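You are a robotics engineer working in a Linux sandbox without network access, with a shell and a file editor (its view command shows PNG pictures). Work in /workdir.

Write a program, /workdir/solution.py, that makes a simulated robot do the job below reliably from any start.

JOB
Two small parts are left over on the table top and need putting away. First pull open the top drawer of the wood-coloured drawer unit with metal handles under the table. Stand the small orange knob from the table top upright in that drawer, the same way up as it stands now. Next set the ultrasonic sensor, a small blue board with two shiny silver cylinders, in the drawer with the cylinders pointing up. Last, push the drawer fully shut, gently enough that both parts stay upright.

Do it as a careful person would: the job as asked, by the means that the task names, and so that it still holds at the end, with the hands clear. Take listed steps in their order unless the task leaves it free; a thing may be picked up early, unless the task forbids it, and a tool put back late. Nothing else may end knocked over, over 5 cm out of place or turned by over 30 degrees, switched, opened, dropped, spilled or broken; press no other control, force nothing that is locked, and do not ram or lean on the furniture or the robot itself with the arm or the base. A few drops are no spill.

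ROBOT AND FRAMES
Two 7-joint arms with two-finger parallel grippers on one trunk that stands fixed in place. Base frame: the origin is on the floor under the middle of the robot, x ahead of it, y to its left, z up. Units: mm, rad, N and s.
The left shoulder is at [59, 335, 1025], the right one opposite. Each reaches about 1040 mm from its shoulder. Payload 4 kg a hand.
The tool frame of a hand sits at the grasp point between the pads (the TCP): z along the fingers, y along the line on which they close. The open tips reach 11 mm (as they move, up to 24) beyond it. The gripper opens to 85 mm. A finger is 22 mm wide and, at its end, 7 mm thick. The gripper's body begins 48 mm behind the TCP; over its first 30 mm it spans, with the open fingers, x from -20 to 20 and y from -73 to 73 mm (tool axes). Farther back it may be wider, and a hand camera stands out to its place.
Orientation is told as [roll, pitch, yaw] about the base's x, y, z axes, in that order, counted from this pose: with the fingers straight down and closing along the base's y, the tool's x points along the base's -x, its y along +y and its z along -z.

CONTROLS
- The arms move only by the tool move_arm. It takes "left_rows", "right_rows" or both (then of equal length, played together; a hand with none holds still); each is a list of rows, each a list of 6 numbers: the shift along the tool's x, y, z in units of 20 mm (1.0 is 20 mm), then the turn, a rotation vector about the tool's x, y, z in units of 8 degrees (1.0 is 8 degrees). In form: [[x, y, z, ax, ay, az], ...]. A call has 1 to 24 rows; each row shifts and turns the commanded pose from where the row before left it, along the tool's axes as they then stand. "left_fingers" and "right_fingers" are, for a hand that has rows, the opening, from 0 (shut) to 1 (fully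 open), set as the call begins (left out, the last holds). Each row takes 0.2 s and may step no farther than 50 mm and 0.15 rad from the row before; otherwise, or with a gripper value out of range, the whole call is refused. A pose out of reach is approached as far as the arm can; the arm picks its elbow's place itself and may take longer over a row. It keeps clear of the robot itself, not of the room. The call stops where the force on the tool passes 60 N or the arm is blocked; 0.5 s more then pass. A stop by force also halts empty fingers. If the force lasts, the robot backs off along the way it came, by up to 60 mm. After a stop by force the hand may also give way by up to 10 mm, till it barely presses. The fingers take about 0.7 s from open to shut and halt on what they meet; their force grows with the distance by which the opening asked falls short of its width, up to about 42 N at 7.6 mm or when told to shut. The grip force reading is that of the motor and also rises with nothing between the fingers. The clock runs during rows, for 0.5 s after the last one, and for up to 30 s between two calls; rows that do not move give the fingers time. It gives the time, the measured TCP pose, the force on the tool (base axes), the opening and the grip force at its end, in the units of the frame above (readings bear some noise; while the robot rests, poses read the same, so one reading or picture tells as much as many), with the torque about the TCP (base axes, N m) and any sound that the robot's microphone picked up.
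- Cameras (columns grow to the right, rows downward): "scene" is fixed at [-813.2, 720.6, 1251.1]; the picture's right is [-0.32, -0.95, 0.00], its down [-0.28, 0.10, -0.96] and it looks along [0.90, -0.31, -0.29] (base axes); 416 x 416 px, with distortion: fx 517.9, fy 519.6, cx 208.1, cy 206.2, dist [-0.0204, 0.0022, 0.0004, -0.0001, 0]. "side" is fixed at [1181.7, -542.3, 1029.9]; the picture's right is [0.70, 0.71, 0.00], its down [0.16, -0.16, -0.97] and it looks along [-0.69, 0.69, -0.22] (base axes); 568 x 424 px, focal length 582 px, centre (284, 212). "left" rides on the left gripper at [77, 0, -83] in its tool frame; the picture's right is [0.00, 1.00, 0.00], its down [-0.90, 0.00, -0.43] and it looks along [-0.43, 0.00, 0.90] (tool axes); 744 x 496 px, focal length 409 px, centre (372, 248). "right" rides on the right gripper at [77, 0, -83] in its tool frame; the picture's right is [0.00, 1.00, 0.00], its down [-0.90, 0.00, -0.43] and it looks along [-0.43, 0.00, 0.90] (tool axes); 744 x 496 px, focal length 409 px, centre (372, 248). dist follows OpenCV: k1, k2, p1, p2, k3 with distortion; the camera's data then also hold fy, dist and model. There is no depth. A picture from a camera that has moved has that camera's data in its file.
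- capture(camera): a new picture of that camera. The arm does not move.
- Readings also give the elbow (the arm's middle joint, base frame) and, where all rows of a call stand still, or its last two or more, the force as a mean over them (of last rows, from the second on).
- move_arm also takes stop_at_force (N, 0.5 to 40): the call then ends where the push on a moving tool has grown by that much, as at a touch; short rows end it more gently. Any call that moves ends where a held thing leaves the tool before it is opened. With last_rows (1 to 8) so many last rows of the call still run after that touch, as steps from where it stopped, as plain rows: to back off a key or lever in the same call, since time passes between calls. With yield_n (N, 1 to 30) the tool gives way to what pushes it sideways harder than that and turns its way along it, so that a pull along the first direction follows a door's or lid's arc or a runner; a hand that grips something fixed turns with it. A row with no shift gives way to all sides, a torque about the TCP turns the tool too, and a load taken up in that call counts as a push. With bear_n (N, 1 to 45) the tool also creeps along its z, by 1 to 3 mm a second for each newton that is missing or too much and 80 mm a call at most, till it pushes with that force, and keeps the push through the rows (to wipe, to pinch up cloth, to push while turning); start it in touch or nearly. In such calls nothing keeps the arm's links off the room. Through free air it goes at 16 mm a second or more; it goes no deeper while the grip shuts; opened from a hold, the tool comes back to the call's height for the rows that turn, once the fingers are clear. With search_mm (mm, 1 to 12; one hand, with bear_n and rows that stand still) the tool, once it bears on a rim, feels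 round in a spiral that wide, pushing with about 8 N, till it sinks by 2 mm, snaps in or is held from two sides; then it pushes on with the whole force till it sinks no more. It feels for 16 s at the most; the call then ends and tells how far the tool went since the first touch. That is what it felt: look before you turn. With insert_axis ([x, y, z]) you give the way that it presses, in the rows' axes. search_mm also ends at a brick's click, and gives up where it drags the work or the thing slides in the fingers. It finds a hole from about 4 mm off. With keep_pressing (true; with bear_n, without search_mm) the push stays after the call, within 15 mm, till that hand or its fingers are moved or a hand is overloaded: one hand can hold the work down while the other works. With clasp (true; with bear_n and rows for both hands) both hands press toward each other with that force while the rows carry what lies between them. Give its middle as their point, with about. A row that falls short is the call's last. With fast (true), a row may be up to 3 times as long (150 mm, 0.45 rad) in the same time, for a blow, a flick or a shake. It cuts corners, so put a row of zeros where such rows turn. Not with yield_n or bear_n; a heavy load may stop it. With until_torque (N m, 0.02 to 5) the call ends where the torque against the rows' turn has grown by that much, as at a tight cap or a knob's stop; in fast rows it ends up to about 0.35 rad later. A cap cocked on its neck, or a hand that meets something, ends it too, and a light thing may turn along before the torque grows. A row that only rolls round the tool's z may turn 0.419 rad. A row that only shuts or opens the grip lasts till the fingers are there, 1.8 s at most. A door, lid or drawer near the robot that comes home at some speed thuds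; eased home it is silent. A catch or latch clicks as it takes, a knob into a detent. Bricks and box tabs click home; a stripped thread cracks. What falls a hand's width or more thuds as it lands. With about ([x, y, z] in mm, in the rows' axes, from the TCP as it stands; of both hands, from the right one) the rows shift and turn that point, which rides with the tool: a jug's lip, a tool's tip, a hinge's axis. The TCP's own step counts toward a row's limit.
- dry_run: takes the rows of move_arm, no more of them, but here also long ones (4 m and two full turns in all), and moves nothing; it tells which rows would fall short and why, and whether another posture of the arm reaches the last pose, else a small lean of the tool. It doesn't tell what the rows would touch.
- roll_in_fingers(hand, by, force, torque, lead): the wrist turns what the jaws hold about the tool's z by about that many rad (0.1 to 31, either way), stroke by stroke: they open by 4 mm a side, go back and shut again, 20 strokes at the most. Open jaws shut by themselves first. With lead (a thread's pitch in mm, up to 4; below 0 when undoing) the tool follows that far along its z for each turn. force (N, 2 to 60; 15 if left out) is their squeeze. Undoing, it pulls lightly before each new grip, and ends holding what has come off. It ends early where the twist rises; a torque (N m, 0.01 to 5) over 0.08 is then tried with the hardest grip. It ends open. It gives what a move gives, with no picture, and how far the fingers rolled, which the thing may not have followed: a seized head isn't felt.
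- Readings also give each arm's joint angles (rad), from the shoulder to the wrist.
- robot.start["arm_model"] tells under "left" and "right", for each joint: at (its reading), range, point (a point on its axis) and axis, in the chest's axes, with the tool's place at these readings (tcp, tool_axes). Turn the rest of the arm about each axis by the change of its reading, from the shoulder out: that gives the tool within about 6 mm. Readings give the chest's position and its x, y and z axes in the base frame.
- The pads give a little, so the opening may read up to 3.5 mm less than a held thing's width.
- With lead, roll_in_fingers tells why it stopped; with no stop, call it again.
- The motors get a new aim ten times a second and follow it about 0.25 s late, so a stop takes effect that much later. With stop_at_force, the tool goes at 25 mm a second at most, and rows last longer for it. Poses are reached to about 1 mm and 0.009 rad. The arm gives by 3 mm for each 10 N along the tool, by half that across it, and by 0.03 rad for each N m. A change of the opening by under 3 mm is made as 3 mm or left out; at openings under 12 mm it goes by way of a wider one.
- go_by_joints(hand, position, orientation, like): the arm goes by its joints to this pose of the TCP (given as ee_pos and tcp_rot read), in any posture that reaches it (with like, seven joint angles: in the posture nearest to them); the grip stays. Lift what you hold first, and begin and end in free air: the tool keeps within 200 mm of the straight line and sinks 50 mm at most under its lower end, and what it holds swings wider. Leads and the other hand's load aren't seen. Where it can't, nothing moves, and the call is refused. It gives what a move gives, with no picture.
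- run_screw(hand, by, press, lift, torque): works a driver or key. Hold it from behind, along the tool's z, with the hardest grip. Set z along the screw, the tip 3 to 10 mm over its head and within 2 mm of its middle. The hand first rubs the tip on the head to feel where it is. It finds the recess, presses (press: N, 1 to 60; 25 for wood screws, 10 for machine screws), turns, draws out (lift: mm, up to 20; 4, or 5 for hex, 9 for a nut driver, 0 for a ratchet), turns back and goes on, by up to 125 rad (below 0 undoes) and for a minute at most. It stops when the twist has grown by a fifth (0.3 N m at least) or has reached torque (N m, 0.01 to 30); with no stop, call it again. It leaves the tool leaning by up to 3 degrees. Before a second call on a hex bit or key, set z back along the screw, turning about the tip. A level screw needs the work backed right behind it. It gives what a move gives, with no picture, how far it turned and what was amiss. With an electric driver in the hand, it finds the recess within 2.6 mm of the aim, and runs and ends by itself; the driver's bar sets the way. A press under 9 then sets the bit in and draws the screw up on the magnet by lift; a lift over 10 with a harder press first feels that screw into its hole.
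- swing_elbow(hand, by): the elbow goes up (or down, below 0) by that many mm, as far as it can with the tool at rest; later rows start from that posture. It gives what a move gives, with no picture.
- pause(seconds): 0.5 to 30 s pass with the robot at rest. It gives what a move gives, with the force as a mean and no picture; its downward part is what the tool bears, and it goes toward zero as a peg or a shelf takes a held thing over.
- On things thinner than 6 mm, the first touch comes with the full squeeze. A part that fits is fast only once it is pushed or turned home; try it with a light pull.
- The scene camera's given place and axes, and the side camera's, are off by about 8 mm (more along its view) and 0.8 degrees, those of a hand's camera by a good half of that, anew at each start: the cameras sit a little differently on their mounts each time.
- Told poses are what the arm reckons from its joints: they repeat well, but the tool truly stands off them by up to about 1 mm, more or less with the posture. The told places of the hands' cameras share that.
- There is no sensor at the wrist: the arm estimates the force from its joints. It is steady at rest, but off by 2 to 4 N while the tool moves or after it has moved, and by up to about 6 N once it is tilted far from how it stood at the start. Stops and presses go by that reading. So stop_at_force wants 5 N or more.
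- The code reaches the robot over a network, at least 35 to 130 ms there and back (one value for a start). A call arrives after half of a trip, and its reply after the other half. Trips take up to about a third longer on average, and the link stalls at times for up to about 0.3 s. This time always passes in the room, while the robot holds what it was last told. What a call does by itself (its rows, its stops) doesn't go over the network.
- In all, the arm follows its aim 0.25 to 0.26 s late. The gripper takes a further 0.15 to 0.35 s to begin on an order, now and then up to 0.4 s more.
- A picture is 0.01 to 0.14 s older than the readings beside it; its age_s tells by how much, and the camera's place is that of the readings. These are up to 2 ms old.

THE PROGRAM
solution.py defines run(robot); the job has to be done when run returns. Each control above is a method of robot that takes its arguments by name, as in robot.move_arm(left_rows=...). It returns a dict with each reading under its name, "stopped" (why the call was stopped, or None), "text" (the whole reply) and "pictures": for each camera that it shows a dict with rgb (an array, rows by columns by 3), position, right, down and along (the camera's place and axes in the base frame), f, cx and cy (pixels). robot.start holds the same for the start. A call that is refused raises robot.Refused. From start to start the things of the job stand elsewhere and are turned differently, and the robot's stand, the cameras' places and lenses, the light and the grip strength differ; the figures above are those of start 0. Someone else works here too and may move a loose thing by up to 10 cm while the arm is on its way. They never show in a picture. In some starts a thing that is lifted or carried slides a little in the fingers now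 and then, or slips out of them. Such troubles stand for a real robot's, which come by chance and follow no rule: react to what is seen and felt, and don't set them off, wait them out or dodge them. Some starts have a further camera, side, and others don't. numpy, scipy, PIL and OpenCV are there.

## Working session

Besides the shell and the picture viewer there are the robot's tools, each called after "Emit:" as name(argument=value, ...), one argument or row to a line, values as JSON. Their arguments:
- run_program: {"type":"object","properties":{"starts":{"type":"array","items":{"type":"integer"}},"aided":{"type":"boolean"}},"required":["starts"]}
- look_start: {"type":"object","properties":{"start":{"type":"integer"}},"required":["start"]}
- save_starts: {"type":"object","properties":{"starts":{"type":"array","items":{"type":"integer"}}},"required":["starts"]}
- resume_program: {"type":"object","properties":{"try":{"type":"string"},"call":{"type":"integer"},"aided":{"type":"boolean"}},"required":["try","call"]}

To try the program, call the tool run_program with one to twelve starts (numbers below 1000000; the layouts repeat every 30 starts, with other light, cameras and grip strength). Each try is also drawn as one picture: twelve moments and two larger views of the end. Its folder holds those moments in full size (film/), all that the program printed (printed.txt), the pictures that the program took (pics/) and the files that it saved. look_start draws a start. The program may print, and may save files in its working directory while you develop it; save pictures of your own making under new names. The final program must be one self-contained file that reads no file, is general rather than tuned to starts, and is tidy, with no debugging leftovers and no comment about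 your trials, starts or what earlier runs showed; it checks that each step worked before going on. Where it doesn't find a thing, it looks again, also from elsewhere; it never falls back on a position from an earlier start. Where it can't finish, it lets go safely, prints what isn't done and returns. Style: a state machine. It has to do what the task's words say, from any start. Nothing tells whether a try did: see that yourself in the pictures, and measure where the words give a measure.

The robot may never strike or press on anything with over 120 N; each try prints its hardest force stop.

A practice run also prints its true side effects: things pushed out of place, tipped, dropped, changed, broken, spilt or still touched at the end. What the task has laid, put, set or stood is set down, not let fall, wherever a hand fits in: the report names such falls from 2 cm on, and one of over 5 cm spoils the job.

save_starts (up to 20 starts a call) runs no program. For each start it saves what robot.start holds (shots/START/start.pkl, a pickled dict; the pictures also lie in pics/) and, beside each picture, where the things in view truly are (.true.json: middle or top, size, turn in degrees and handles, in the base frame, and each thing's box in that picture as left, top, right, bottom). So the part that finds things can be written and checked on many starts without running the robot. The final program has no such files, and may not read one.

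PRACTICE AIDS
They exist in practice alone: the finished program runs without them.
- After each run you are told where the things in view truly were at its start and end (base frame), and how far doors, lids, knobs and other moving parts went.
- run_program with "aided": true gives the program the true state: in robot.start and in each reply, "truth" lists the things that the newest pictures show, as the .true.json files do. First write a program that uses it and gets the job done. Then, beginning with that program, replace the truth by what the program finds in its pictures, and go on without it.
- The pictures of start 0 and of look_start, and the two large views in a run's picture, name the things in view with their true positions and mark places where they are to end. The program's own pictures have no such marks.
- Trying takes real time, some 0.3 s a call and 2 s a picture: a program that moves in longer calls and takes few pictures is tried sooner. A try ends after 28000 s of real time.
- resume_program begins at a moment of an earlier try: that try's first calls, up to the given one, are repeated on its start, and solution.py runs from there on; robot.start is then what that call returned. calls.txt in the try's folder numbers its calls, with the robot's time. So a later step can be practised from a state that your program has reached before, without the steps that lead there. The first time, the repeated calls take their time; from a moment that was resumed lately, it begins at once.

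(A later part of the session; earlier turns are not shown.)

Emit:
run_program(
  starts=[102,103,104,105,106,107,108,109,110,111,112,113],
)

```text
start 102: the program ran to its end; ended at 248 s after 97 calls; force stops 0; side effects: none; picture: runs/021_start102/film.png
truly, at the start (base frame, mm): top pedestal drawer middle [1053.0, -120.0, 503.0], slid to 0.0 (shut 0.0, open 455.0); spare knob middle [823.0, -182.0, 767.0], turned 48.0 degrees; ultrasonic sensor middle [770.0, 152.0, 768.0], turned 77.0 degrees; sponge middle [810.0, -410.0, 776.0]; pliers middle [868.0, -268.0, 768.0], turned -20.0 degrees
truly, at the end (base frame, mm): top pedestal drawer middle [1053.0, -120.0, 503.0], slid to -0.0 (shut 0.0, open 455.0); spare knob middle [1006.0, -71.0, 498.0], turned 19.0 degrees; ultrasonic sensor middle [991.0, -166.0, 498.0], turned 50.0 degrees
truly, parts that move: top pedestal drawer slides from 0 (shut) to 455 (open) mm: 0 at the start, 0 to 337.7 on the way, -0 at the end; test key slides from 0 (shut) to 3 (open) mm: -0 at the start, -0 to -0 on the way, -0 at the end; sprung contact slides from 0 (shut) to 3 (open) mm: 0 at the start, 0 to 0 on the way, 0 at the end; ribbon end turns from 0 (shut) to 75 (open) degrees: -0 at the start, -0 to -0 on the way, -0 at the end; servo dial turns from -120 (shut) to 120 (open) degrees: -120 at the start, -120 to -120 on the way, -120 at the end; ribbon end turns from 0 (shut) to 75 (open) degrees: -0 at the start, -0 to -0 on the way, -0 at the end; kitchen scale tare button slides from 0 (shut) to 2 (open) mm: -0 at the start, -0 to -0 on the way, -0 at the end; solder wire turns from 0 (shut) to 70 (open) degrees: 0 at the start, 0 to 0 on the way, 0 at the end
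approach_part: the sensor is not seen where it was
The job is done.

start 103: the program ran to its end; ended at 229 s after 83 calls; force stops 0; side effects: none; picture: runs/021_start103/film.png
truly, at the start (base frame, mm): top pedestal drawer middle [1053.0, -170.0, 503.0], slid to 0.0 (shut 0.0, open 455.0); spare knob middle [805.0, -206.0, 767.0], turned 54.0 degrees; ultrasonic sensor middle [860.0, -139.0, 768.0], turned 120.0 degrees; sponge middle [810.0, -460.0, 776.0]; pliers middle [868.0, -318.0, 768.0], turned -20.0 degrees
truly, at the end (base frame, mm): top pedestal drawer middle [1053.0, -170.0, 503.0], slid to 0.0 (shut 0.0, open 455.0); spare knob middle [1006.0, -120.0, 498.0], turned 63.0 degrees; ultrasonic sensor middle [1003.0, -217.0, 498.0], turned 121.0 degrees
truly, parts that move: top pedestal drawer slides from 0 (shut) to 455 (open) mm: 0 at the start, 0 to 337.6 on the way, 0 at the end; test key slides from 0 (shut) to 3 (open) mm: -0 at the start, -0 to -0 on the way, -0 at the end; sprung contact slides from 0 (shut) to 3 (open) mm: 0 at the start, 0 to 0 on the way, 0 at the end; kitchen scale tare button slides from 0 (shut) to 2 (open) mm: -0 at the start, -0 to -0 on the way, -0 at the end; solder wire turns from 0 (shut) to 70 (open) degrees: 0 at the start, 0 to 0 on the way, 0 at the end; solder wire turns from 0 (shut) to 70 (open) degrees: 0 at the start, 0 to 0 on the way, 0 at the end; middle pedestal drawer slides from 0 (shut) to 455 (open) mm: 0 at the start, 0 to 0 on the way, 0 at the end; fume fan switch turns from 11 (shut) to -11 (open) degrees: 11 at the start, 11 to 11 on the way, 11 at the end
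The job is done.

start 104: the program ran to its end; ended at 226 s after 83 calls; force stops 0; side effects: none; picture: runs/021_start104/film.png
truly, at the start (base frame, mm): top pedestal drawer middle [1003.0, -170.0, 503.0], slid to 0.0 (shut 0.0, open 455.0); spare knob middle [752.0, -170.0, 767.0], turned -57.0 degrees; ultrasonic sensor middle [897.0, -76.0, 768.0], turned 87.0 degrees; sponge middle [760.0, -460.0, 776.0]; pliers middle [818.0, -317.0, 768.0], turned -20.0 degrees
truly, at the end (base frame, mm): top pedestal drawer middle [1003.0, -170.0, 503.0], slid to -0.0 (shut 0.0, open 455.0); spare knob middle [955.0, -121.0, 498.0], turned -48.0 degrees; ultrasonic sensor middle [969.0, -218.0, 498.0], turned 121.0 degrees
truly, parts that move: top pedestal drawer slides from 0 (shut) to 455 (open) mm: 0 at the start, 0 to 339.1 on the way, -0 at the end; test key slides from 0 (shut) to 3 (open) mm: -0 at the start, -0 to -0 on the way, -0 at the end; sprung contact slides from 0 (shut) to 3 (open) mm: 0 at the start, 0 to 0 on the way, 0 at the end; servo dial turns from -120 (shut) to 120 (open) degrees: -120 at the start, -120 to -120 on the way, -120 at the end; kitchen scale tare button slides from 0 (shut) to 2 (open) mm: -0 at the start, -0 to -0 on the way, -0 at the end; solder wire turns from 0 (shut) to 70 (open) degrees: 0 at the start, 0 to 0 on the way, 0 at the end; solder wire turns from 0 (shut) to 70 (open) degrees: 0 at the start, 0 to 0 on the way, 0 at the end; middle pedestal drawer slides from 0 (shut) to 455 (open) mm: 0 at the start, 0 to 0 on the way, 0 at the end
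The job is done.

start 105: the program ran to its end; ended at 223 s after 156 calls; force stops 0; side effects: none; picture: runs/021_start105/film.png
truly, at the start (base frame, mm): top pedestal drawer middle [953.0, -220.0, 503.0], slid to 0.0 (shut 0.0, open 455.0); spare knob middle [747.0, -201.0, 767.0], turned -10.0 degrees; ultrasonic sensor middle [644.0, -315.0, 768.0], turned 12.0 degrees; sponge middle [710.0, -510.0, 776.0]; pliers middle [768.0, -367.0, 768.0], turned -20.0 degrees
truly, at the end (base frame, mm): top pedestal drawer middle [617.0, -220.0, 503.0], slid to 335.7 (shut 0.0, open 455.0); spare knob middle [558.0, -173.0, 498.0], turned 18.0 degrees; top pedestal drawer inside top [677.0, -220.0, 490.0], turned -90.0 degrees; ultrasonic sensor middle [561.0, -271.0, 498.0], turned 48.0 degrees; sponge middle [710.0, -510.0, 776.0]
truly, parts that move: top pedestal drawer slides from 0 (shut) to 455 (open) mm: 0 at the start, 0 to 335.7 on the way, 335.7 at the end; sprung contact slides from 0 (shut) to 3 (open) mm: 0 at the start, 0 to 0 on the way, 0 at the end; test key slides from 0 (shut) to 3 (open) mm: -0 at the start, -0 to -0 on the way, -0 at the end; ribbon end turns from 0 (shut) to 75 (open) degrees: -0 at the start, -0 to -0 on the way, -0 at the end; solder wire turns from 0 (shut) to 70 (open) degrees: 0 at the start, 0 to 0 on the way, 0 at the end; solder wire turns from 0 (shut) to 70 (open) degrees: 0 at the start, 0 to 0 on the way, 0 at the end; middle pedestal drawer slides from 0 (shut) to 455 (open) mm: 0 at the start, 0 to 0 on the way, 0 at the end; bottom pedestal drawer slides from 0 (shut) to 455 (open) mm: 0 at the start, 0 to 0 on the way, 0 at the end
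shut_drawer: a pose is out of reach of the right arm
find_handle: it found no way there; nothing moved
find_handle: it found no way there; nothing moved
find_handle: it found no way there; nothing moved
find_handle: it found no way there; nothing moved
find_handle: it found no way there; nothing moved
find_handle: it found no way there; nothing moved
find_handle: it found no way there; nothing moved
find_handle: it found no way there; nothing moved
find_handle: it found no way there; nothing moved
find_handle: it found no way there; nothing moved
find_handle: it found no way there; nothing moved
shut_drawer: a pose is out of reach of the right arm
shut_drawer: a pose is out of reach of the right arm
shut_drawer: a pose is out of reach of the right arm
shut_drawer: a pose is out of reach of the right arm
shut_drawer: a pose is out of reach of the right arm
shut_drawer: a pose is out of reach of the right arm
shut_drawer: a pose is out of reach of the right arm
shut_drawer: a pose is out of reach of the right arm
shut_drawer: a pose is out of reach of the right arm
shut_drawer: a pose is out of reach of the right arm
shut_drawer: a pose is out of reach of the right arm
shut_drawer: a pose is out of reach of the right arm
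shut_drawer: a pose is out of reach of the right arm
shut_drawer: a pose is out of reach of the right arm
shut_drawer: a pose is out of reach of the right arm
shut_drawer: a pose is out of reach of the right arm
shut_drawer: a pose is out of reach of the right arm
shut_drawer: a pose is out of reach of the right arm
shut_drawer: a pose is out of reach of the right arm
Not done: shutting the drawer.

start 106: the program ran to its end; ended at 237 s after 87 calls; force stops 0; side effects: none; picture: runs/021_start106/film.png
truly, at the start (base frame, mm): top pedestal drawer middle [1053.0, -170.0, 503.0], slid to 0.0 (shut 0.0, open 455.0); spare knob middle [834.0, 127.0, 767.0], turned 162.0 degrees; ultrasonic sensor middle [886.0, -209.0, 768.0], turned 107.0 degrees
truly, at the end (base frame, mm): top pedestal drawer middle [1053.0, -170.0, 503.0], slid to 0.0 (shut 0.0, open 455.0); spare knob middle [1006.0, -119.0, 498.0], turned 140.0 degrees; ultrasonic sensor middle [1004.0, -218.0, 498.0], turned 119.0 degrees
truly, parts that move: top pedestal drawer slides from 0 (shut) to 455 (open) mm: 0 at the start, 0 to 339.3 on the way, 0 at the end; test key slides from 0 (shut) to 3 (open) mm: -0 at the start, -0 to -0 on the way, -0 at the end; sprung contact slides from 0 (shut) to 3 (open) mm: 0 at the start, 0 to 0 on the way, 0 at the end; kitchen scale tare button slides from 0 (shut) to 2 (open) mm: -0 at the start, -0 to -0 on the way, -0 at the end; solder wire turns from 0 (shut) to 70 (open) degrees: 0 at the start, 0 to 0 on the way, 0 at the end; solder wire turns from 0 (shut) to 70 (open) degrees: 0 at the start, 0 to 0 on the way, 0 at the end; middle pedestal drawer slides from 0 (shut) to 455 (open) mm: 0 at the start, 0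 to 0 on the way, 0 at the end; speed dial turns from -120 (shut) to 120 (open) degrees: -120 at the start, -120 to -120 on the way, -120 at the end
The job is done.

start 107: the program ran to its end; ended at 245 s after 96 calls; force stops 0; side effects: none; picture: runs/021_start107/film.png
truly, at the start (base frame, mm): top pedestal drawer middle [1053.0, -170.0, 503.0], slid to 0.0 (shut 0.0, open 455.0); spare knob middle [885.0, 182.0, 767.0], turned -96.0 degrees; ultrasonic sensor middle [861.0, -224.0, 768.0], turned -85.0 degrees; sponge middle [810.0, -460.0, 776.0]; pliers middle [868.0, -318.0, 768.0], turned -20.0 degrees
truly, at the end (base frame, mm): top pedestal drawer middle [1053.0, -170.0, 503.0], slid to -0.0 (shut 0.0, open 455.0); spare knob middle [1005.0, -120.0, 498.0], turned -123.0 degrees; ultrasonic sensor middle [1009.0, -225.0, 498.0], turned -60.0 degrees
truly, parts that move: top pedestal drawer slides from 0 (shut) to 455 (open) mm: 0 at the start, 0 to 338.7 on the way, -0 at the end; test key slides from 0 (shut) to 3 (open) mm: -0 at the start, -0 to -0 on the way, -0 at the end; sprung contact slides from 0 (shut) to 3 (open) mm: 0 at the start, 0 to 0 on the way, 0 at the end; ribbon end turns from 0 (shut) to 75 (open) degrees: -0 at the start, -0 to -0 on the way, -0 at the end; ribbon end turns from 0 (shut) to 75 (open) degrees: -0 at the start, -0 to -0 on the way, -0 at the end; kitchen scale tare button slides from 0 (shut) to 2 (open) mm: -0 at the start, -0 to -0 on the way, -0 at the end; solder wire turns from 0 (shut) to 70 (open) degrees: 0 at the start, 0 to 0 on the way, 0 at the end; middle pedestal drawer slides from 0 (shut) to 455 (open) mm: 0 at the start, 0 to 0 on the way, 0 at the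 end
approach_part: the sensor is not seen where it was
The job is done.

start 108: the program ran to its end; ended at 227 s after 85 calls; force stops 0; side effects: none; picture: runs/021_start108/film.png
truly, at the start (base frame, mm): top pedestal drawer middle [953.0, -220.0, 503.0], slid to 0.0 (shut 0.0, open 455.0); spare knob middle [808.0, -151.0, 767.0], turned 177.0 degrees; ultrasonic sensor middle [657.0, -148.0, 768.0], turned -142.0 degrees; sponge middle [710.0, -510.0, 776.0]; pliers middle [768.0, -368.0, 768.0], turned -20.0 degrees; kitchen scale tare button middle [804.0, -555.0, 779.0], slid to -0.0 (shut 0.0, open 2.0); kitchen scale middle [890.0, -500.0, 769.0], turned -90.0 degrees
truly, at the end (base frame, mm): top pedestal drawer middle [953.0, -220.0, 503.0], slid to 0.0 (shut 0.0, open 455.0); spare knob middle [907.0, -170.0, 498.0], turned -179.0 degrees; ultrasonic sensor middle [902.0, -273.0, 498.0], turned -152.0 degrees; sponge middle [710.0, -510.0, 776.0]
truly, parts that move: top pedestal drawer slides from 0 (shut) to 455 (open) mm: 0 at the start, 0 to 339.5 on the way, 0 at the end; kitchen scale tare button slides from 0 (shut) to 2 (open) mm: -0 at the start, -0 to -0 on the way, -0 at the end; sprung contact slides from 0 (shut) to 3 (open) mm: 0 at the start, 0 to 0 on the way, 0 at the end; test key slides from 0 (shut) to 3 (open) mm: -0 at the start, -0 to -0 on the way, -0 at the end; ribbon span turns from 0 (shut) to 75 (open) degrees: 0.7 at the start, 0.7 to 0.7 on the way, 0.7 at the end; solder wire turns from 0 (shut) to 70 (open) degrees: 0 at the start, 0 to 0 on the way, 0 at the end; solder wire turns from 0 (shut) to 70 (open) degrees: 0 at the start, 0 to 0 on the way, 0 at the end; middle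 pedestal drawer slides from 0 (shut) to 455 (open) mm: 0 at the start, 0 to 0 on the way, 0 at the end
The job is done.

start 109: the program ran to its end; ended at 241 s after 88 calls; force stops 0; side effects: none; picture: runs/021_start109/film.png
truly, at the start (base frame, mm): top pedestal drawer middle [1003.0, -120.0, 503.0], slid to 0.0 (shut 0.0, open 455.0); spare knob middle [737.0, -123.0, 767.0], turned -107.0 degrees; ultrasonic sensor middle [843.0, -99.0, 768.0], turned 85.0 degrees; sponge middle [760.0, -410.0, 776.0]; pliers middle [818.0, -267.0, 768.0], turned -20.0 degrees; kitchen scale tare button middle [854.0, -455.0, 779.0], slid to -0.0 (shut 0.0, open 2.0)
truly, at the end (base frame, mm): top pedestal drawer middle [1003.0, -120.0, 503.0], slid to 0.0 (shut 0.0, open 455.0); spare knob middle [943.0, -167.0, 498.0], turned -116.0 degrees; ultrasonic sensor middle [954.0, -65.0, 498.0], turned 115.0 degrees
truly, parts that move: top pedestal drawer slides from 0 (shut) to 455 (open) mm: 0 at the start, 0 to 338 on the way, 0 at the end; kitchen scale tare button slides from 0 (shut) to 2 (open) mm: -0 at the start, -0 to -0 on the way, -0 at the end; test key slides from 0 (shut) to 3 (open) mm: -0 at the start, -0 to -0 on the way, -0 at the end; sprung contact slides from 0 (shut) to 3 (open) mm: 0 at the start, 0 to 0 on the way, 0 at the end; servo dial turns from -120 (shut) to 120 (open) degrees: -120 at the start, -120 to -120 on the way, -120 at the end; speed dial turns from -120 (shut) to 120 (open) degrees: -120 at the start, -120 to -120 on the way, -120 at the end; solder wire turns from 0 (shut) to 70 (open) degrees: 0 at the start, 0 to 0 on the way, 0 at the end; middle pedestal drawer slides from 0 (shut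) to 455 (open) mm: 0 at the start, 0 to 0 on the way, 0 at the end
The job is done.

start 110: the program ran to its end; ended at 241 s after 90 calls; force stops 0; side effects: none; picture: runs/021_start110/film.png
truly, at the start (base frame, mm): top pedestal drawer middle [1003.0, -170.0, 503.0], slid to 0.0 (shut 0.0, open 455.0); spare knob middle [873.0, 97.0, 767.0], turned 158.0 degrees; ultrasonic sensor middle [776.0, -108.0, 768.0], turned -27.0 degrees; sponge middle [760.0, -460.0, 776.0]; pliers middle [818.0, -318.0, 768.0], turned -20.0 degrees
truly, at the end (base frame, mm): top pedestal drawer middle [1003.0, -170.0, 503.0], slid to 0.0 (shut 0.0, open 455.0); spare knob middle [956.0, -220.0, 498.0], turned 129.0 degrees; ultrasonic sensor middle [960.0, -125.0, 498.0], turned -40.0 degrees
truly, parts that move: top pedestal drawer slides from 0 (shut) to 455 (open) mm: 0 at the start, 0 to 340.8 on the way, 0 at the end; test key slides from 0 (shut) to 3 (open) mm: -0 at the start, -0 to -0 on the way, -0 at the end; sprung contact slides from 0 (shut) to 3 (open) mm: 0 at the start, 0 to 0 on the way, 0 at the end; ribbon end turns from 0 (shut) to 75 (open) degrees: -0 at the start, -0 to -0 on the way, -0 at the end; kitchen scale tare button slides from 0 (shut) to 2 (open) mm: -0 at the start, -0 to -0 on the way, -0 at the end; solder wire turns from 0 (shut) to 70 (open) degrees: 0 at the start, 0 to 0 on the way, 0 at the end; solder wire turns from 0 (shut) to 70 (open) degrees: 0 at the start, 0 to 0 on the way, 0 at the end; middle pedestal drawer slides from 0 (shut) to 455 (open) mm: 0 at the start, 0 to 0 on the way, 0 at the end
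The job is done.

start 111: the program ran to its end; ended at 253 s after 93 calls; force stops 0; side effects: none; picture: runs/021_start111/film.png
truly, at the start (base frame, mm): top pedestal drawer middle [1003.0, 30.0, 503.0], slid to 0.0 (shut 0.0, open 455.0); spare knob middle [811.0, 75.0, 767.0], turned 107.0 degrees; ultrasonic sensor middle [890.0, 12.0, 768.0], turned -66.0 degrees; sponge middle [760.0, -260.0, 776.0]; pliers middle [818.0, -117.0, 768.0], turned -20.0 degrees; kitchen scale tare button middle [854.0, -305.0, 779.0], slid to -0.0 (shut 0.0, open 2.0)
truly, at the end (base frame, mm): top pedestal drawer middle [1003.0, 30.0, 503.0], slid to 0.0 (shut 0.0, open 455.0); spare knob middle [956.0, -17.0, 498.0], turned 94.0 degrees; ultrasonic sensor middle [960.0, 77.0, 498.0], turned -38.0 degrees
truly, parts that move: top pedestal drawer slides from 0 (shut) to 455 (open) mm: 0 at the start, 0 to 338.7 on the way, 0 at the end; kitchen scale tare button slides from 0 (shut) to 2 (open) mm: -0 at the start, -0 to -0 on the way, -0 at the end; solder wire turns from 0 (shut) to 70 (open) degrees: 0 at the start, 0 to 0 on the way, 0 at the end; test key slides from 0 (shut) to 3 (open) mm: -0 at the start, -0 to -0 on the way, -0 at the end; run key slides from 0 (shut) to 3 (open) mm: -0 at the start, -0 to -0 on the way, -0 at the end; speed dial turns from -120 (shut) to 120 (open) degrees: -120 at the start, -120 to -120 on the way, -120 at the end; middle pedestal drawer slides from 0 (shut) to 455 (open) mm: 0 at the start, 0 to 0 on the way, 0 at the end; fume fan switch turns from 11 (shut) to -11 (open) degrees: 11 at the start, 11 to 11 on the way, 11 at the end
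The job is done.

start 112: the program ran to its end; ended at 269 s after 101 calls; force stops 0; side effects: none; picture: runs/021_start112/film.png
truly, at the start (base frame, mm): top pedestal drawer middle [953.0, -170.0, 503.0], slid to 0.0 (shut 0.0, open 455.0); spare knob middle [862.0, -21.0, 767.0], turned 140.0 degrees; ultrasonic sensor middle [701.0, -108.0, 768.0], turned -111.0 degrees; sponge middle [710.0, -460.0, 776.0]; pliers middle [768.0, -318.0, 768.0], turned -20.0 degrees; kitchen scale tare button middle [804.0, -505.0, 779.0], slid to -0.0 (shut 0.0, open 2.0)
truly, at the end (base frame, mm): top pedestal drawer middle [953.0, -170.0, 503.0], slid to -0.0 (shut 0.0, open 455.0); spare knob middle [919.0, -222.0, 498.0], turned 130.0 degrees; ultrasonic sensor middle [903.0, -123.0, 498.0], turned -155.0 degrees
truly, parts that move: top pedestal drawer slides from 0 (shut) to 455 (open) mm: 0 at the start, 0 to 339.5 on the way, -0 at the end; kitchen scale tare button slides from 0 (shut) to 2 (open) mm: -0 at the start, -0 to -0 on the way, -0 at the end; test key slides from 0 (shut) to 3 (open) mm: -0 at the start, -0 to -0 on the way, -0 at the end; sprung contact slides from 0 (shut) to 3 (open) mm: 0 at the start, 0 to 0 on the way, 0 at the end; solder wire turns from 0 (shut) to 70 (open) degrees: 0 at the start, 0 to 0 on the way, 0 at the end; solder wire turns from 0 (shut) to 70 (open) degrees: 0 at the start, 0 to 0 on the way, 0 at the end; middle pedestal drawer slides from 0 (shut) to 455 (open) mm: 0 at the start, 0 to 0 on the way, 0 at the end; fume fan switch turns from 11 (shut) to -11 (open) degrees: 11 at the start, 11 to 11 on the way, 11 at the end
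carry_part: stopped (right hand): the held thing left the tool; the commanded pose is now the measured one
The job is done.

start 113: the program ran to its end; ended at 264 s after 100 calls; force stops 0; side effects: none; picture: runs/021_start113/film.png
truly, at the start (base frame, mm): top pedestal drawer middle [1003.0, -120.0, 503.0], slid to 0.0 (shut 0.0, open 455.0); spare knob middle [844.0, 156.0, 767.0], turned -121.0 degrees; ultrasonic sensor middle [771.0, 115.0, 768.0], turned -62.0 degrees; pliers middle [818.0, -267.0, 768.0], turned -20.0 degrees; sponge middle [760.0, -410.0, 776.0]
truly, at the end (base frame, mm): top pedestal drawer middle [1003.0, -120.0, 503.0], slid to 0.0 (shut 0.0, open 455.0); spare knob middle [942.0, -170.0, 498.0], turned -151.0 degrees; ultrasonic sensor middle [945.0, -71.0, 498.0], turned -36.0 degrees
truly, parts that move: top pedestal drawer slides from 0 (shut) to 455 (open) mm: 0 at the start, 0 to 337.7 on the way, 0 at the end; test key slides from 0 (shut) to 3 (open) mm: -0 at the start, -0 to -0 on the way, -0 at the end; sprung contact slides from 0 (shut) to 3 (open) mm: 0 at the start, 0 to 0 on the way, 0 at the end; ribbon end turns from 0 (shut) to 75 (open) degrees: -0 at the start, -0 to -0 on the way, -0 at the end; ribbon end turns from 0 (shut) to 75 (open) degrees: -0 at the start, -0 to -0 on the way, -0 at the end; servo dial turns from -120 (shut) to 120 (open) degrees: -120 at the start, -120 to -120 on the way, -120 at the end; speed dial turns from -120 (shut) to 120 (open) degrees: -120 at the start, -120 to -120 on the way, -120 at the end; kitchen scale tare button slides from 0 (shut) to 2 (open) mm: -0 at the start, -0 to -0 on the way, -0 at the end
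approach_part: the sensor is not seen where it was
The job is done.
```

```bash
cd /workdir/runs/021_start105 && grep -n "STATE\|!!\|REFUSED\|bar" log.txt | head -60 | cut -c1-220; echo; grep -n "STATE open" -A22 log.txt | cut -c1-200; echo; grep -n "STATE shut_drawer" -B8 -A28 log.txt | head -70 | cut -c1-260
```

```text
1:STATE find_table 
3:STATE measure_table 
20:STATE find_handle (759.2, -0.05, np.float64(621.6), ['left', 'right'])
24:   bar [ 716.6 -225.9  508.1]
27:   bar [ 717.9 -223.3  512. ]
29:STATE open_drawer ('right', 2, 0, 340, array([ 717.4, -224.2,  510.7]))
39:STATE find_part 
52:STATE plan_part 
54:STATE approach_part ('right', [747.0, -204.0, 759.0], 10, 25, 20, 'gap', 31)
63:STATE take_part 
69:STATE carry_part 
73:STATE set_part_down ('right', [558.0, -174.0, 485.0], 37, 25, 20, 'gap', 31)
79:STATE check_parts 
83:STATE find_part 
96:STATE plan_part 
98:STATE approach_part ('right', [639.0, -318.0, 759.0], 12, 25, 43, 'gap', 31)
107:STATE take_part 
113:STATE carry_part 
117:STATE set_part_down ('right', [558.0, -274.0, 485.0], 46, 25, 43, 'gap', 31)
123:STATE check_parts 
128:STATE shut_drawer 
130:!! shut_drawer: a pose is out of reach of the right arm
131:STATE recover 
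133:STATE find_handle (759.2, -0.05, np.float64(621.6), ['left', 'right'])
135:   REFUSED go_by_joints it found no way there; nothing moved [226.18183893617282, -119.60246797823628, 812.483961333683] [2.2513097846298944, 1.0208268774011857, 0.8523561741651899, 2.19154642835729, 0.06492180124560
137:   REFUSED go_by_joints it found no way there; nothing moved [226.18183893617282, -119.60246797823628, 812.483961333683] [2.2513097846298944, 1.0208268774011857, 0.8523561741651899, 2.19154642835729, 0.06492180124560
138:   REFUSED go_by_joints it found no way there; nothing moved [271.0369625598121, -114.8858256455977, 769.939676498383] [1.9091548923149473, 0.9844134387005928, 0.718678087082595, 2.142273214178645, 0.0924609006228004
139:   REFUSED go_by_joints it found no way there; nothing moved [294.9046825929435, -113.52970831871366, 751.1354817145835] [1.7380774461574737, 0.9662067193502963, 0.6518390435412975, 2.1176366070893224, 0.106230450311
141:!! find_handle: it found no way there; nothing moved
142:STATE recover 
144:STATE find_handle (759.2, -0.05, np.float64(621.6), ['left', 'right'])
145:   REFUSED go_by_joints it found no way there; nothing moved [226.18183893617282, -119.60246797823628, 812.483961333683] [2.337904864241354, 1.1234702281405973, 1.012890561078635, 2.1915464283572903, -0.1767144671221
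146:   REFUSED go_by_joints it found no way there; nothing moved [274.8078163083169, -121.07175127467735, 770.8581788755956] [1.952452432120677, 1.0357351140702986, 0.7989452805393175, 2.142273214178645, -0.0283572335610
147:   REFUSED go_by_joints it found no way there; nothing moved [297.2763157038382, -118.47332829588585, 751.2112397695327] [1.7597262160603386, 0.9918675570351493, 0.6919726402696587, 2.1176366070893224, 0.045821383219
148:   REFUSED go_by_joints it found no way there; nothing moved [308.71466329775285, -116.0427909940963, 742.4915421143482] [1.6633631080301692, 0.9699337785175746, 0.6384863201348293, 2.105318303544661, 0.0829106916097
150:!! find_handle: it found no way there; nothing moved
151:STATE recover 
153:STATE find_handle (759.2, -0.05, np.float64(621.6), ['left', 'right'])
154:   REFUSED go_by_joints it found no way there; nothing moved [226.18183893617282, -119.60246797823628, 812.483961333683] [2.4272812433875255, 1.2957359488025468, 1.22348562015991, 2.1915464283572903, -0.4965314037315
155:   REFUSED go_by_joints it found no way there; nothing moved [279.29034354966427, -139.22826034741536, 773.9584260413733] [1.9971406216937626, 1.1218679744012734, 0.904242810079955, 2.142273214178645, -0.188265701865
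156:   REFUSED go_by_joints it found no way there; nothing moved [299.90739509561513, -132.26127396959205, 751.9990585375406] [1.7820703108468812, 1.0349339872006367, 0.7446214050399775, 2.1176366070893224, -0.0341328509
157:   REFUSED go_by_joints it found no way there; nothing moved [310.00251965285497, -124.09084858858765, 742.4209050605643] [1.6745351554234404, 0.9914669936003183, 0.6648107025199887, 2.105318303544661, 0.042933574533
159:!! find_handle: it found no way there; nothing moved
160:STATE recover 
162:STATE find_handle (759.2, -0.05, np.float64(621.6), ['left', 'right'])
163:   REFUSED go_by_joints it found no way there; nothing moved [279.84272469685425, -156.3858498046618, 779.3764242007619] [2.0144496729268964, 1.0128458294145612, 0.8575784068664754, 2.3602157218476263, -0.04051077090
164:   REFUSED go_by_joints it found no way there; nothing moved [295.7426596967499, -135.96547488823035, 752.5321525988961] [1.7907248364634483, 0.9804229147072806, 0.7212892034332377, 2.226607860923813, 0.0397446145493
165:   REFUSED go_by_joints it found no way there; nothing moved [306.82612327538635, -124.60771160957795, 742.3951024781031] [1.678862418231724, 0.9642114573536402, 0.6531446017166188, 2.1598039304619068, 0.079872307274
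167:   REFUSED go_by_joints it found no way there; nothing moved [306.82612327538635, -124.60771160957795, 742.3951024781031] [1.678862418231724, 0.9642114573536402, 0.6531446017166188, 2.1598039304619068, 0.079872307274
169:!! find_handle: it found no way there; nothing moved
170:STATE recover 
172:STATE find_handle (759.2, -0.05, np.float64(621.6), ['left', 'right'])
173:   REFUSED go_by_joints it found no way there; nothing moved [279.84272469685425, -156.3858498046618, 779.3764242007619] [1.9609494236147622, 0.9655111616485261, 0.7700472649473405, 2.3602157218476263, 0.239644878079
174:   REFUSED go_by_joints it found no way there; nothing moved [295.0099416949789, -140.34703246582305, 760.8121799178217] [1.793974711807381, 0.9502555808242631, 0.7000236324736703, 2.253607860923813, 0.17282243903997
175:   REFUSED go_by_joints it found no way there; nothing moved [303.5119256740253, -132.04197501074592, 752.5586420433641] [1.7104873559036906, 0.9426277904121316, 0.6650118162368351, 2.2003039304619065, 0.139411219519
176:   REFUSED go_by_joints it found no way there; nothing moved [308.05100135421065, -127.80927600530137, 748.756365014714] [1.6687436779518454, 0.9388138952060658, 0.6475059081184176, 2.1736519652309534, 0.122705609759
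178:!! find_handle: it found no way there; nothing moved
179:STATE recover 
181:STATE find_handle (759.2, -0.05, np.float64(621.6), ['left', 'right'])
182:   REFUSED go_by_joints it found no way there; nothing moved [226.18183893617282, -119.60246797823628, 812.483961333683] [2.139788806375223, 0.9325964010995008, 0.6707802846961031, 2.1915464283572907, 0.2990282672451

29:STATE open_drawer ('right', 2, 0, 340, array([ 717.4, -224.2,  510.7]))
30-   21 go r 68.4 [652.1, -223.8, 557.5] F [-2.0, 1.6, -2.4] op 85.3 0.0 q [0.27, 1.53, -0.04, 1.82, -0.27, -1.18, -1.6] dq 0.04  
31-   22 mo r 70.5 [651.7, -223.7, 556.3] F [-0.6, 1.0, -2.0] op 36.4 0.0 q [0.27, 1.53, -0.04, 1.82, -0.27, -1.18, -1.6] dq   
32-   23 mo r 74.3 [716.7, -224.3, 510.9] F [-0.8, -1.6, -2.1] op 36.4 0.1 q [0.25, 1.62, -0.01, 1.53, -0.26, -0.98, -1.56] dq   
33-   24 mo r 76.2 [717.0, -224.4, 510.1] F [-0.6, -1.6, -2.1] op 11.2 44.1 q [0.24, 1.62, -0.01, 1.53, -0.25, -0.96, -1.56] dq   
34-   25 mo r 78.9 [617.7, -224.5, 510.4] F [2.5, -3.0, -2.0] op 11.2 43.8 q [0.29, 1.66, -0.04, 1.79, -0.27, -1.28, -1.62] dq   
35-   26 mo r 83.7 [378.3, -224.6, 510.4] F [4.7, 0.2, -2.4] op 11.2 43.7 q [0.33, 1.62, -0.17, 2.3, -0.31, -1.27, -1.69] dq   
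36-   27 mo r 85.6 [377.1, -225.2, 511.4] F [1.1, 2.0, -2.4] op 30.0 0.1 q [0.33, 1.61, -0.17, 2.3, -0.31, -1.25, -1.68] dq   
37-   28 mo r 87.2 [345.4, -224.4, 573.7] F [-0.4, 1.1, -2.3] op 30.0 0.0 q [0.37, 1.54, -0.23, 2.5, -0.38, -1.39, -1.73] dq   
38-   cpu 0.0
39-STATE find_part 
40-   spot knob [728. 197. 761.] None
41-   spot knob [728. 197. 761.] None
42-   spot knob [728. 197. 761.] None
43-   spot knob [ 726. -203.  758.] ([746.2, -204.2, 759.2], 0.65, 0, 'upright', 0)
44-   spot knob [ 726. -203.  758.] ([746.2, -203.7, 759.2], 0.65, 0, 'upright', 0)
45-   spot knob [ 726. -203.  758.] ([745.7, -202.7, 759.2], 0.67, 0, 'upright', 0)
46-   29 go r 95.6 [314.9, -81.9, 711.9] F [1.8, 0.8, -2.6] op 30.0 0.0 q [0.43, 0.79, -0.25, 2.26, -0.12, 0.03, -1.0] dq 0.04  
47-   30 go r 99.1 [713.5, -208.9, 921.9] F [0.3, 1.0, -2.4] op 30.0 0.1 q [0.17, 0.67, -0.02, 1.41, 0.02, 0.63, -0.01] dq 0.02  
48-   31 mo r 101.0 [713.4, -208.8, 921.7] F [0.3, 1.0, -2.3] op 70.0 0.1 q [0.17, 0.67, -0.02, 1.41, 0.02, 0.63, -0.01] dq   
49-   pic 8
50-   spot knob [ 746. -203.  759.] ([746.7, -203.7, 759.2], 0.59, 0, 'upright', 0)
51-   cpu 3.7

120-   66 mo r 170.2 [553.0, -280.1, 515.9] F [0.4, -0.2, -2.3] op 61.2 0.0 q [-0.35, 1.41, -0.31, 1.79, 0.35, -0.26, 0.79] dq   
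121-   67 mo r 172.5 [514.4, -319.9, 633.7] F [0.2, 1.4, -2.6] op 61.2 0.1 q [-0.5, 1.12, -0.36, 2.05, 0.4, -0.2, 0.78] dq   
122-   cpu 0.0
123-STATE check_parts 
124-   pic 15
125-   spot knob [ 557. -177.  485.] ([558.3, -176.0, 484.7], 0.67, 0, 'upright', 0)
126-   spot sensor [ 558. -274.  485.] ([557.3, -276.3, 484.7], 0.88, -133, 'upright', 0)
127-   cpu 0.1
128:STATE shut_drawer 
129-   cpu 0.0
130-!! shut_drawer: a pose is out of reach of the right arm
131-STATE recover 
132-   cpu 0.0
133-STATE find_handle (759.2, -0.05, np.float64(621.6), ['left', 'right'])
134-   69 go r 178.7 [459.1, -118.0, 693.3] F [1.8, -0.3, -1.8] op 61.2 0.1 q [0.86, 0.9, 0.28, 1.96, 0.2, 0.23, -0.68] dq 0.02  
135-   REFUSED go_by_joints it found no way there; nothing moved [226.18183893617282, -119.60246797823628, 812.483961333683] [2.2513097846298944, 1.0208268774011857, 0.8523561741651899, 2.19154642835729, 0.06492180124560093, 0.6875755401587825, -2.166685067325
136-   70 go r 181.6 [321.3, -108.5, 729.1] F [0.9, 0.0, -0.4] op 61.2 0.2 q [1.57, 0.95, 0.58, 2.09, 0.12, 0.46, -1.4] dq 0.02  
137-   REFUSED go_by_joints it found no way there; nothing moved [226.18183893617282, -119.60246797823628, 812.483961333683] [2.2513097846298944, 1.0208268774011857, 0.8523561741651899, 2.19154642835729, 0.06492180124560093, 0.6875755401587825, -2.166685067325
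138-   REFUSED go_by_joints it found no way there; nothing moved [271.0369625598121, -114.8858256455977, 769.939676498383] [1.9091548923149473, 0.9844134387005928, 0.718678087082595, 2.142273214178645, 0.09246090062280046, 0.5717877700793913, -1.78484253366271
139-   REFUSED go_by_joints it found no way there; nothing moved [294.9046825929435, -113.52970831871366, 751.1354817145835] [1.7380774461574737, 0.9662067193502963, 0.6518390435412975, 2.1176366070893224, 0.10623045031140023, 0.5138938850396957, -1.5939212668
140-   cpu 1.1
141-!! find_handle: it found no way there; nothing moved
142-STATE recover 
143-   cpu 0.0
144-STATE find_handle (759.2, -0.05, np.float64(621.6), ['left', 'right'])
145-   REFUSED go_by_joints it found no way there; nothing moved [226.18183893617282, -119.60246797823628, 812.483961333683] [2.337904864241354, 1.1234702281405973, 1.012890561078635, 2.1915464283572903, -0.1767144671221587, 0.6972046938993564, -1.898729606802
146-   REFUSED go_by_joints it found no way there; nothing moved [274.8078163083169, -121.07175127467735, 770.8581788755956] [1.952452432120677, 1.0357351140702986, 0.7989452805393175, 2.142273214178645, -0.02835723356107936, 0.5766023469496782, -1.65086480340
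147-   REFUSED go_by_joints it found no way there; nothing moved [297.2763157038382, -118.47332829588585, 751.2112397695327] [1.7597262160603386, 0.9918675570351493, 0.6919726402696587, 2.1176366070893224, 0.04582138321946032, 0.5163011734748391, -1.5269324017
148-   REFUSED go_by_joints it found no way there; nothing moved [308.71466329775285, -116.0427909940963, 742.4915421143482] [1.6633631080301692, 0.9699337785175746, 0.6384863201348293, 2.105318303544661, 0.08291069160973016, 0.4861505867374195, -1.46496620085
149-   cpu 0.1
150-!! find_handle: it found no way there; nothing moved
151-STATE recover 
152-   cpu 0.0
153-STATE find_handle (759.2, -0.05, np.float64(621.6), ['left', 'right'])
154-   REFUSED go_by_joints it found no way there; nothing moved [226.18183893617282, -119.60246797823628, 812.483961333683] [2.4272812433875255, 1.2957359488025468, 1.22348562015991, 2.1915464283572903, -0.49653140373151383, 0.783113576330565, -1.538762847563
155-   REFUSED go_by_joints it found no way there; nothing moved [279.29034354966427, -139.22826034741536, 773.9584260413733] [1.9971406216937626, 1.1218679744012734, 0.904242810079955, 2.142273214178645, -0.18826570186575692, 0.6195567881652825, -1.4708814237
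156-   REFUSED go_by_joints it found no way there; nothing moved [299.90739509561513, -132.26127396959205, 751.9990585375406] [1.7820703108468812, 1.0349339872006367, 0.7446214050399775, 2.1176366070893224, -0.03413285093287846, 0.5377783940826413, -1.43694071
--
234-   cpu 0.0
235-STATE find_handle (759.2, -0.05, np.float64(621.6), ['left', 'right'])
236-   72 go r 190.1 [332.8, -16.3, 708.1] F [0.7, 0.4, -2.4] op 61.2 0.1 q [1.25, 0.86, 0.18, 2.26, -0.88, -0.31, -0.79] dq 0.01  
237-   73 go r 193.7 [279.9, -157.2, 779.7] F [1.9, 0.7, -2.6] op 61.2 0.1 q [1.09, 0.86, -0.44, 2.35, -1.88, -1.05, -0.17] dq 0.03  
238-   pic 16
239-   bar [ 378.5 -225.3  507.4]
240-   bar None
241-   cpu 1.4
242:STATE shut_drawer 
243-   cpu 0.0
244-!! shut_drawer: a pose is out of reach of the right arm
245-STATE recover 
246-   cpu 0.0
247-STATE find_handle (759.2, -0.05, np.float64(621.6), ['left', 'right'])
248-   75 go r 194.9 [279.9, -157.0, 779.5] F [1.9, 0.8, -2.6] op 61.2 0.1 q [1.09, 0.86, -0.44, 2.35, -1.88, -1.05, -0.17] dq 0.03  
249-   pic 17
250-   bar [ 379.2 -225.7  505.5]
251-   bar None
252-   cpu 0.4
253:STATE shut_drawer 
254-   cpu 0.0
255-!! shut_drawer: a pose is out of reach of the right arm
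256-STATE recover 
257-   cpu 0.0
258-STATE find_handle (759.2, -0.05, np.float64(621.6), ['left', 'right'])
259-   77 go r 196.1 [279.9, -156.9, 779.5] F [1.8, 0.7, -2.6] op 61.2 0.0 q [1.09, 0.86, -0.44, 2.35, -1.88, -1.05, -0.17] dq 0.03  
260-   pic 18
261-   bar [ 378.6 -225.   507.3]
262-   bar None
263-   cpu 0.3
264:STATE shut_drawer 
265-   cpu 0.0
```

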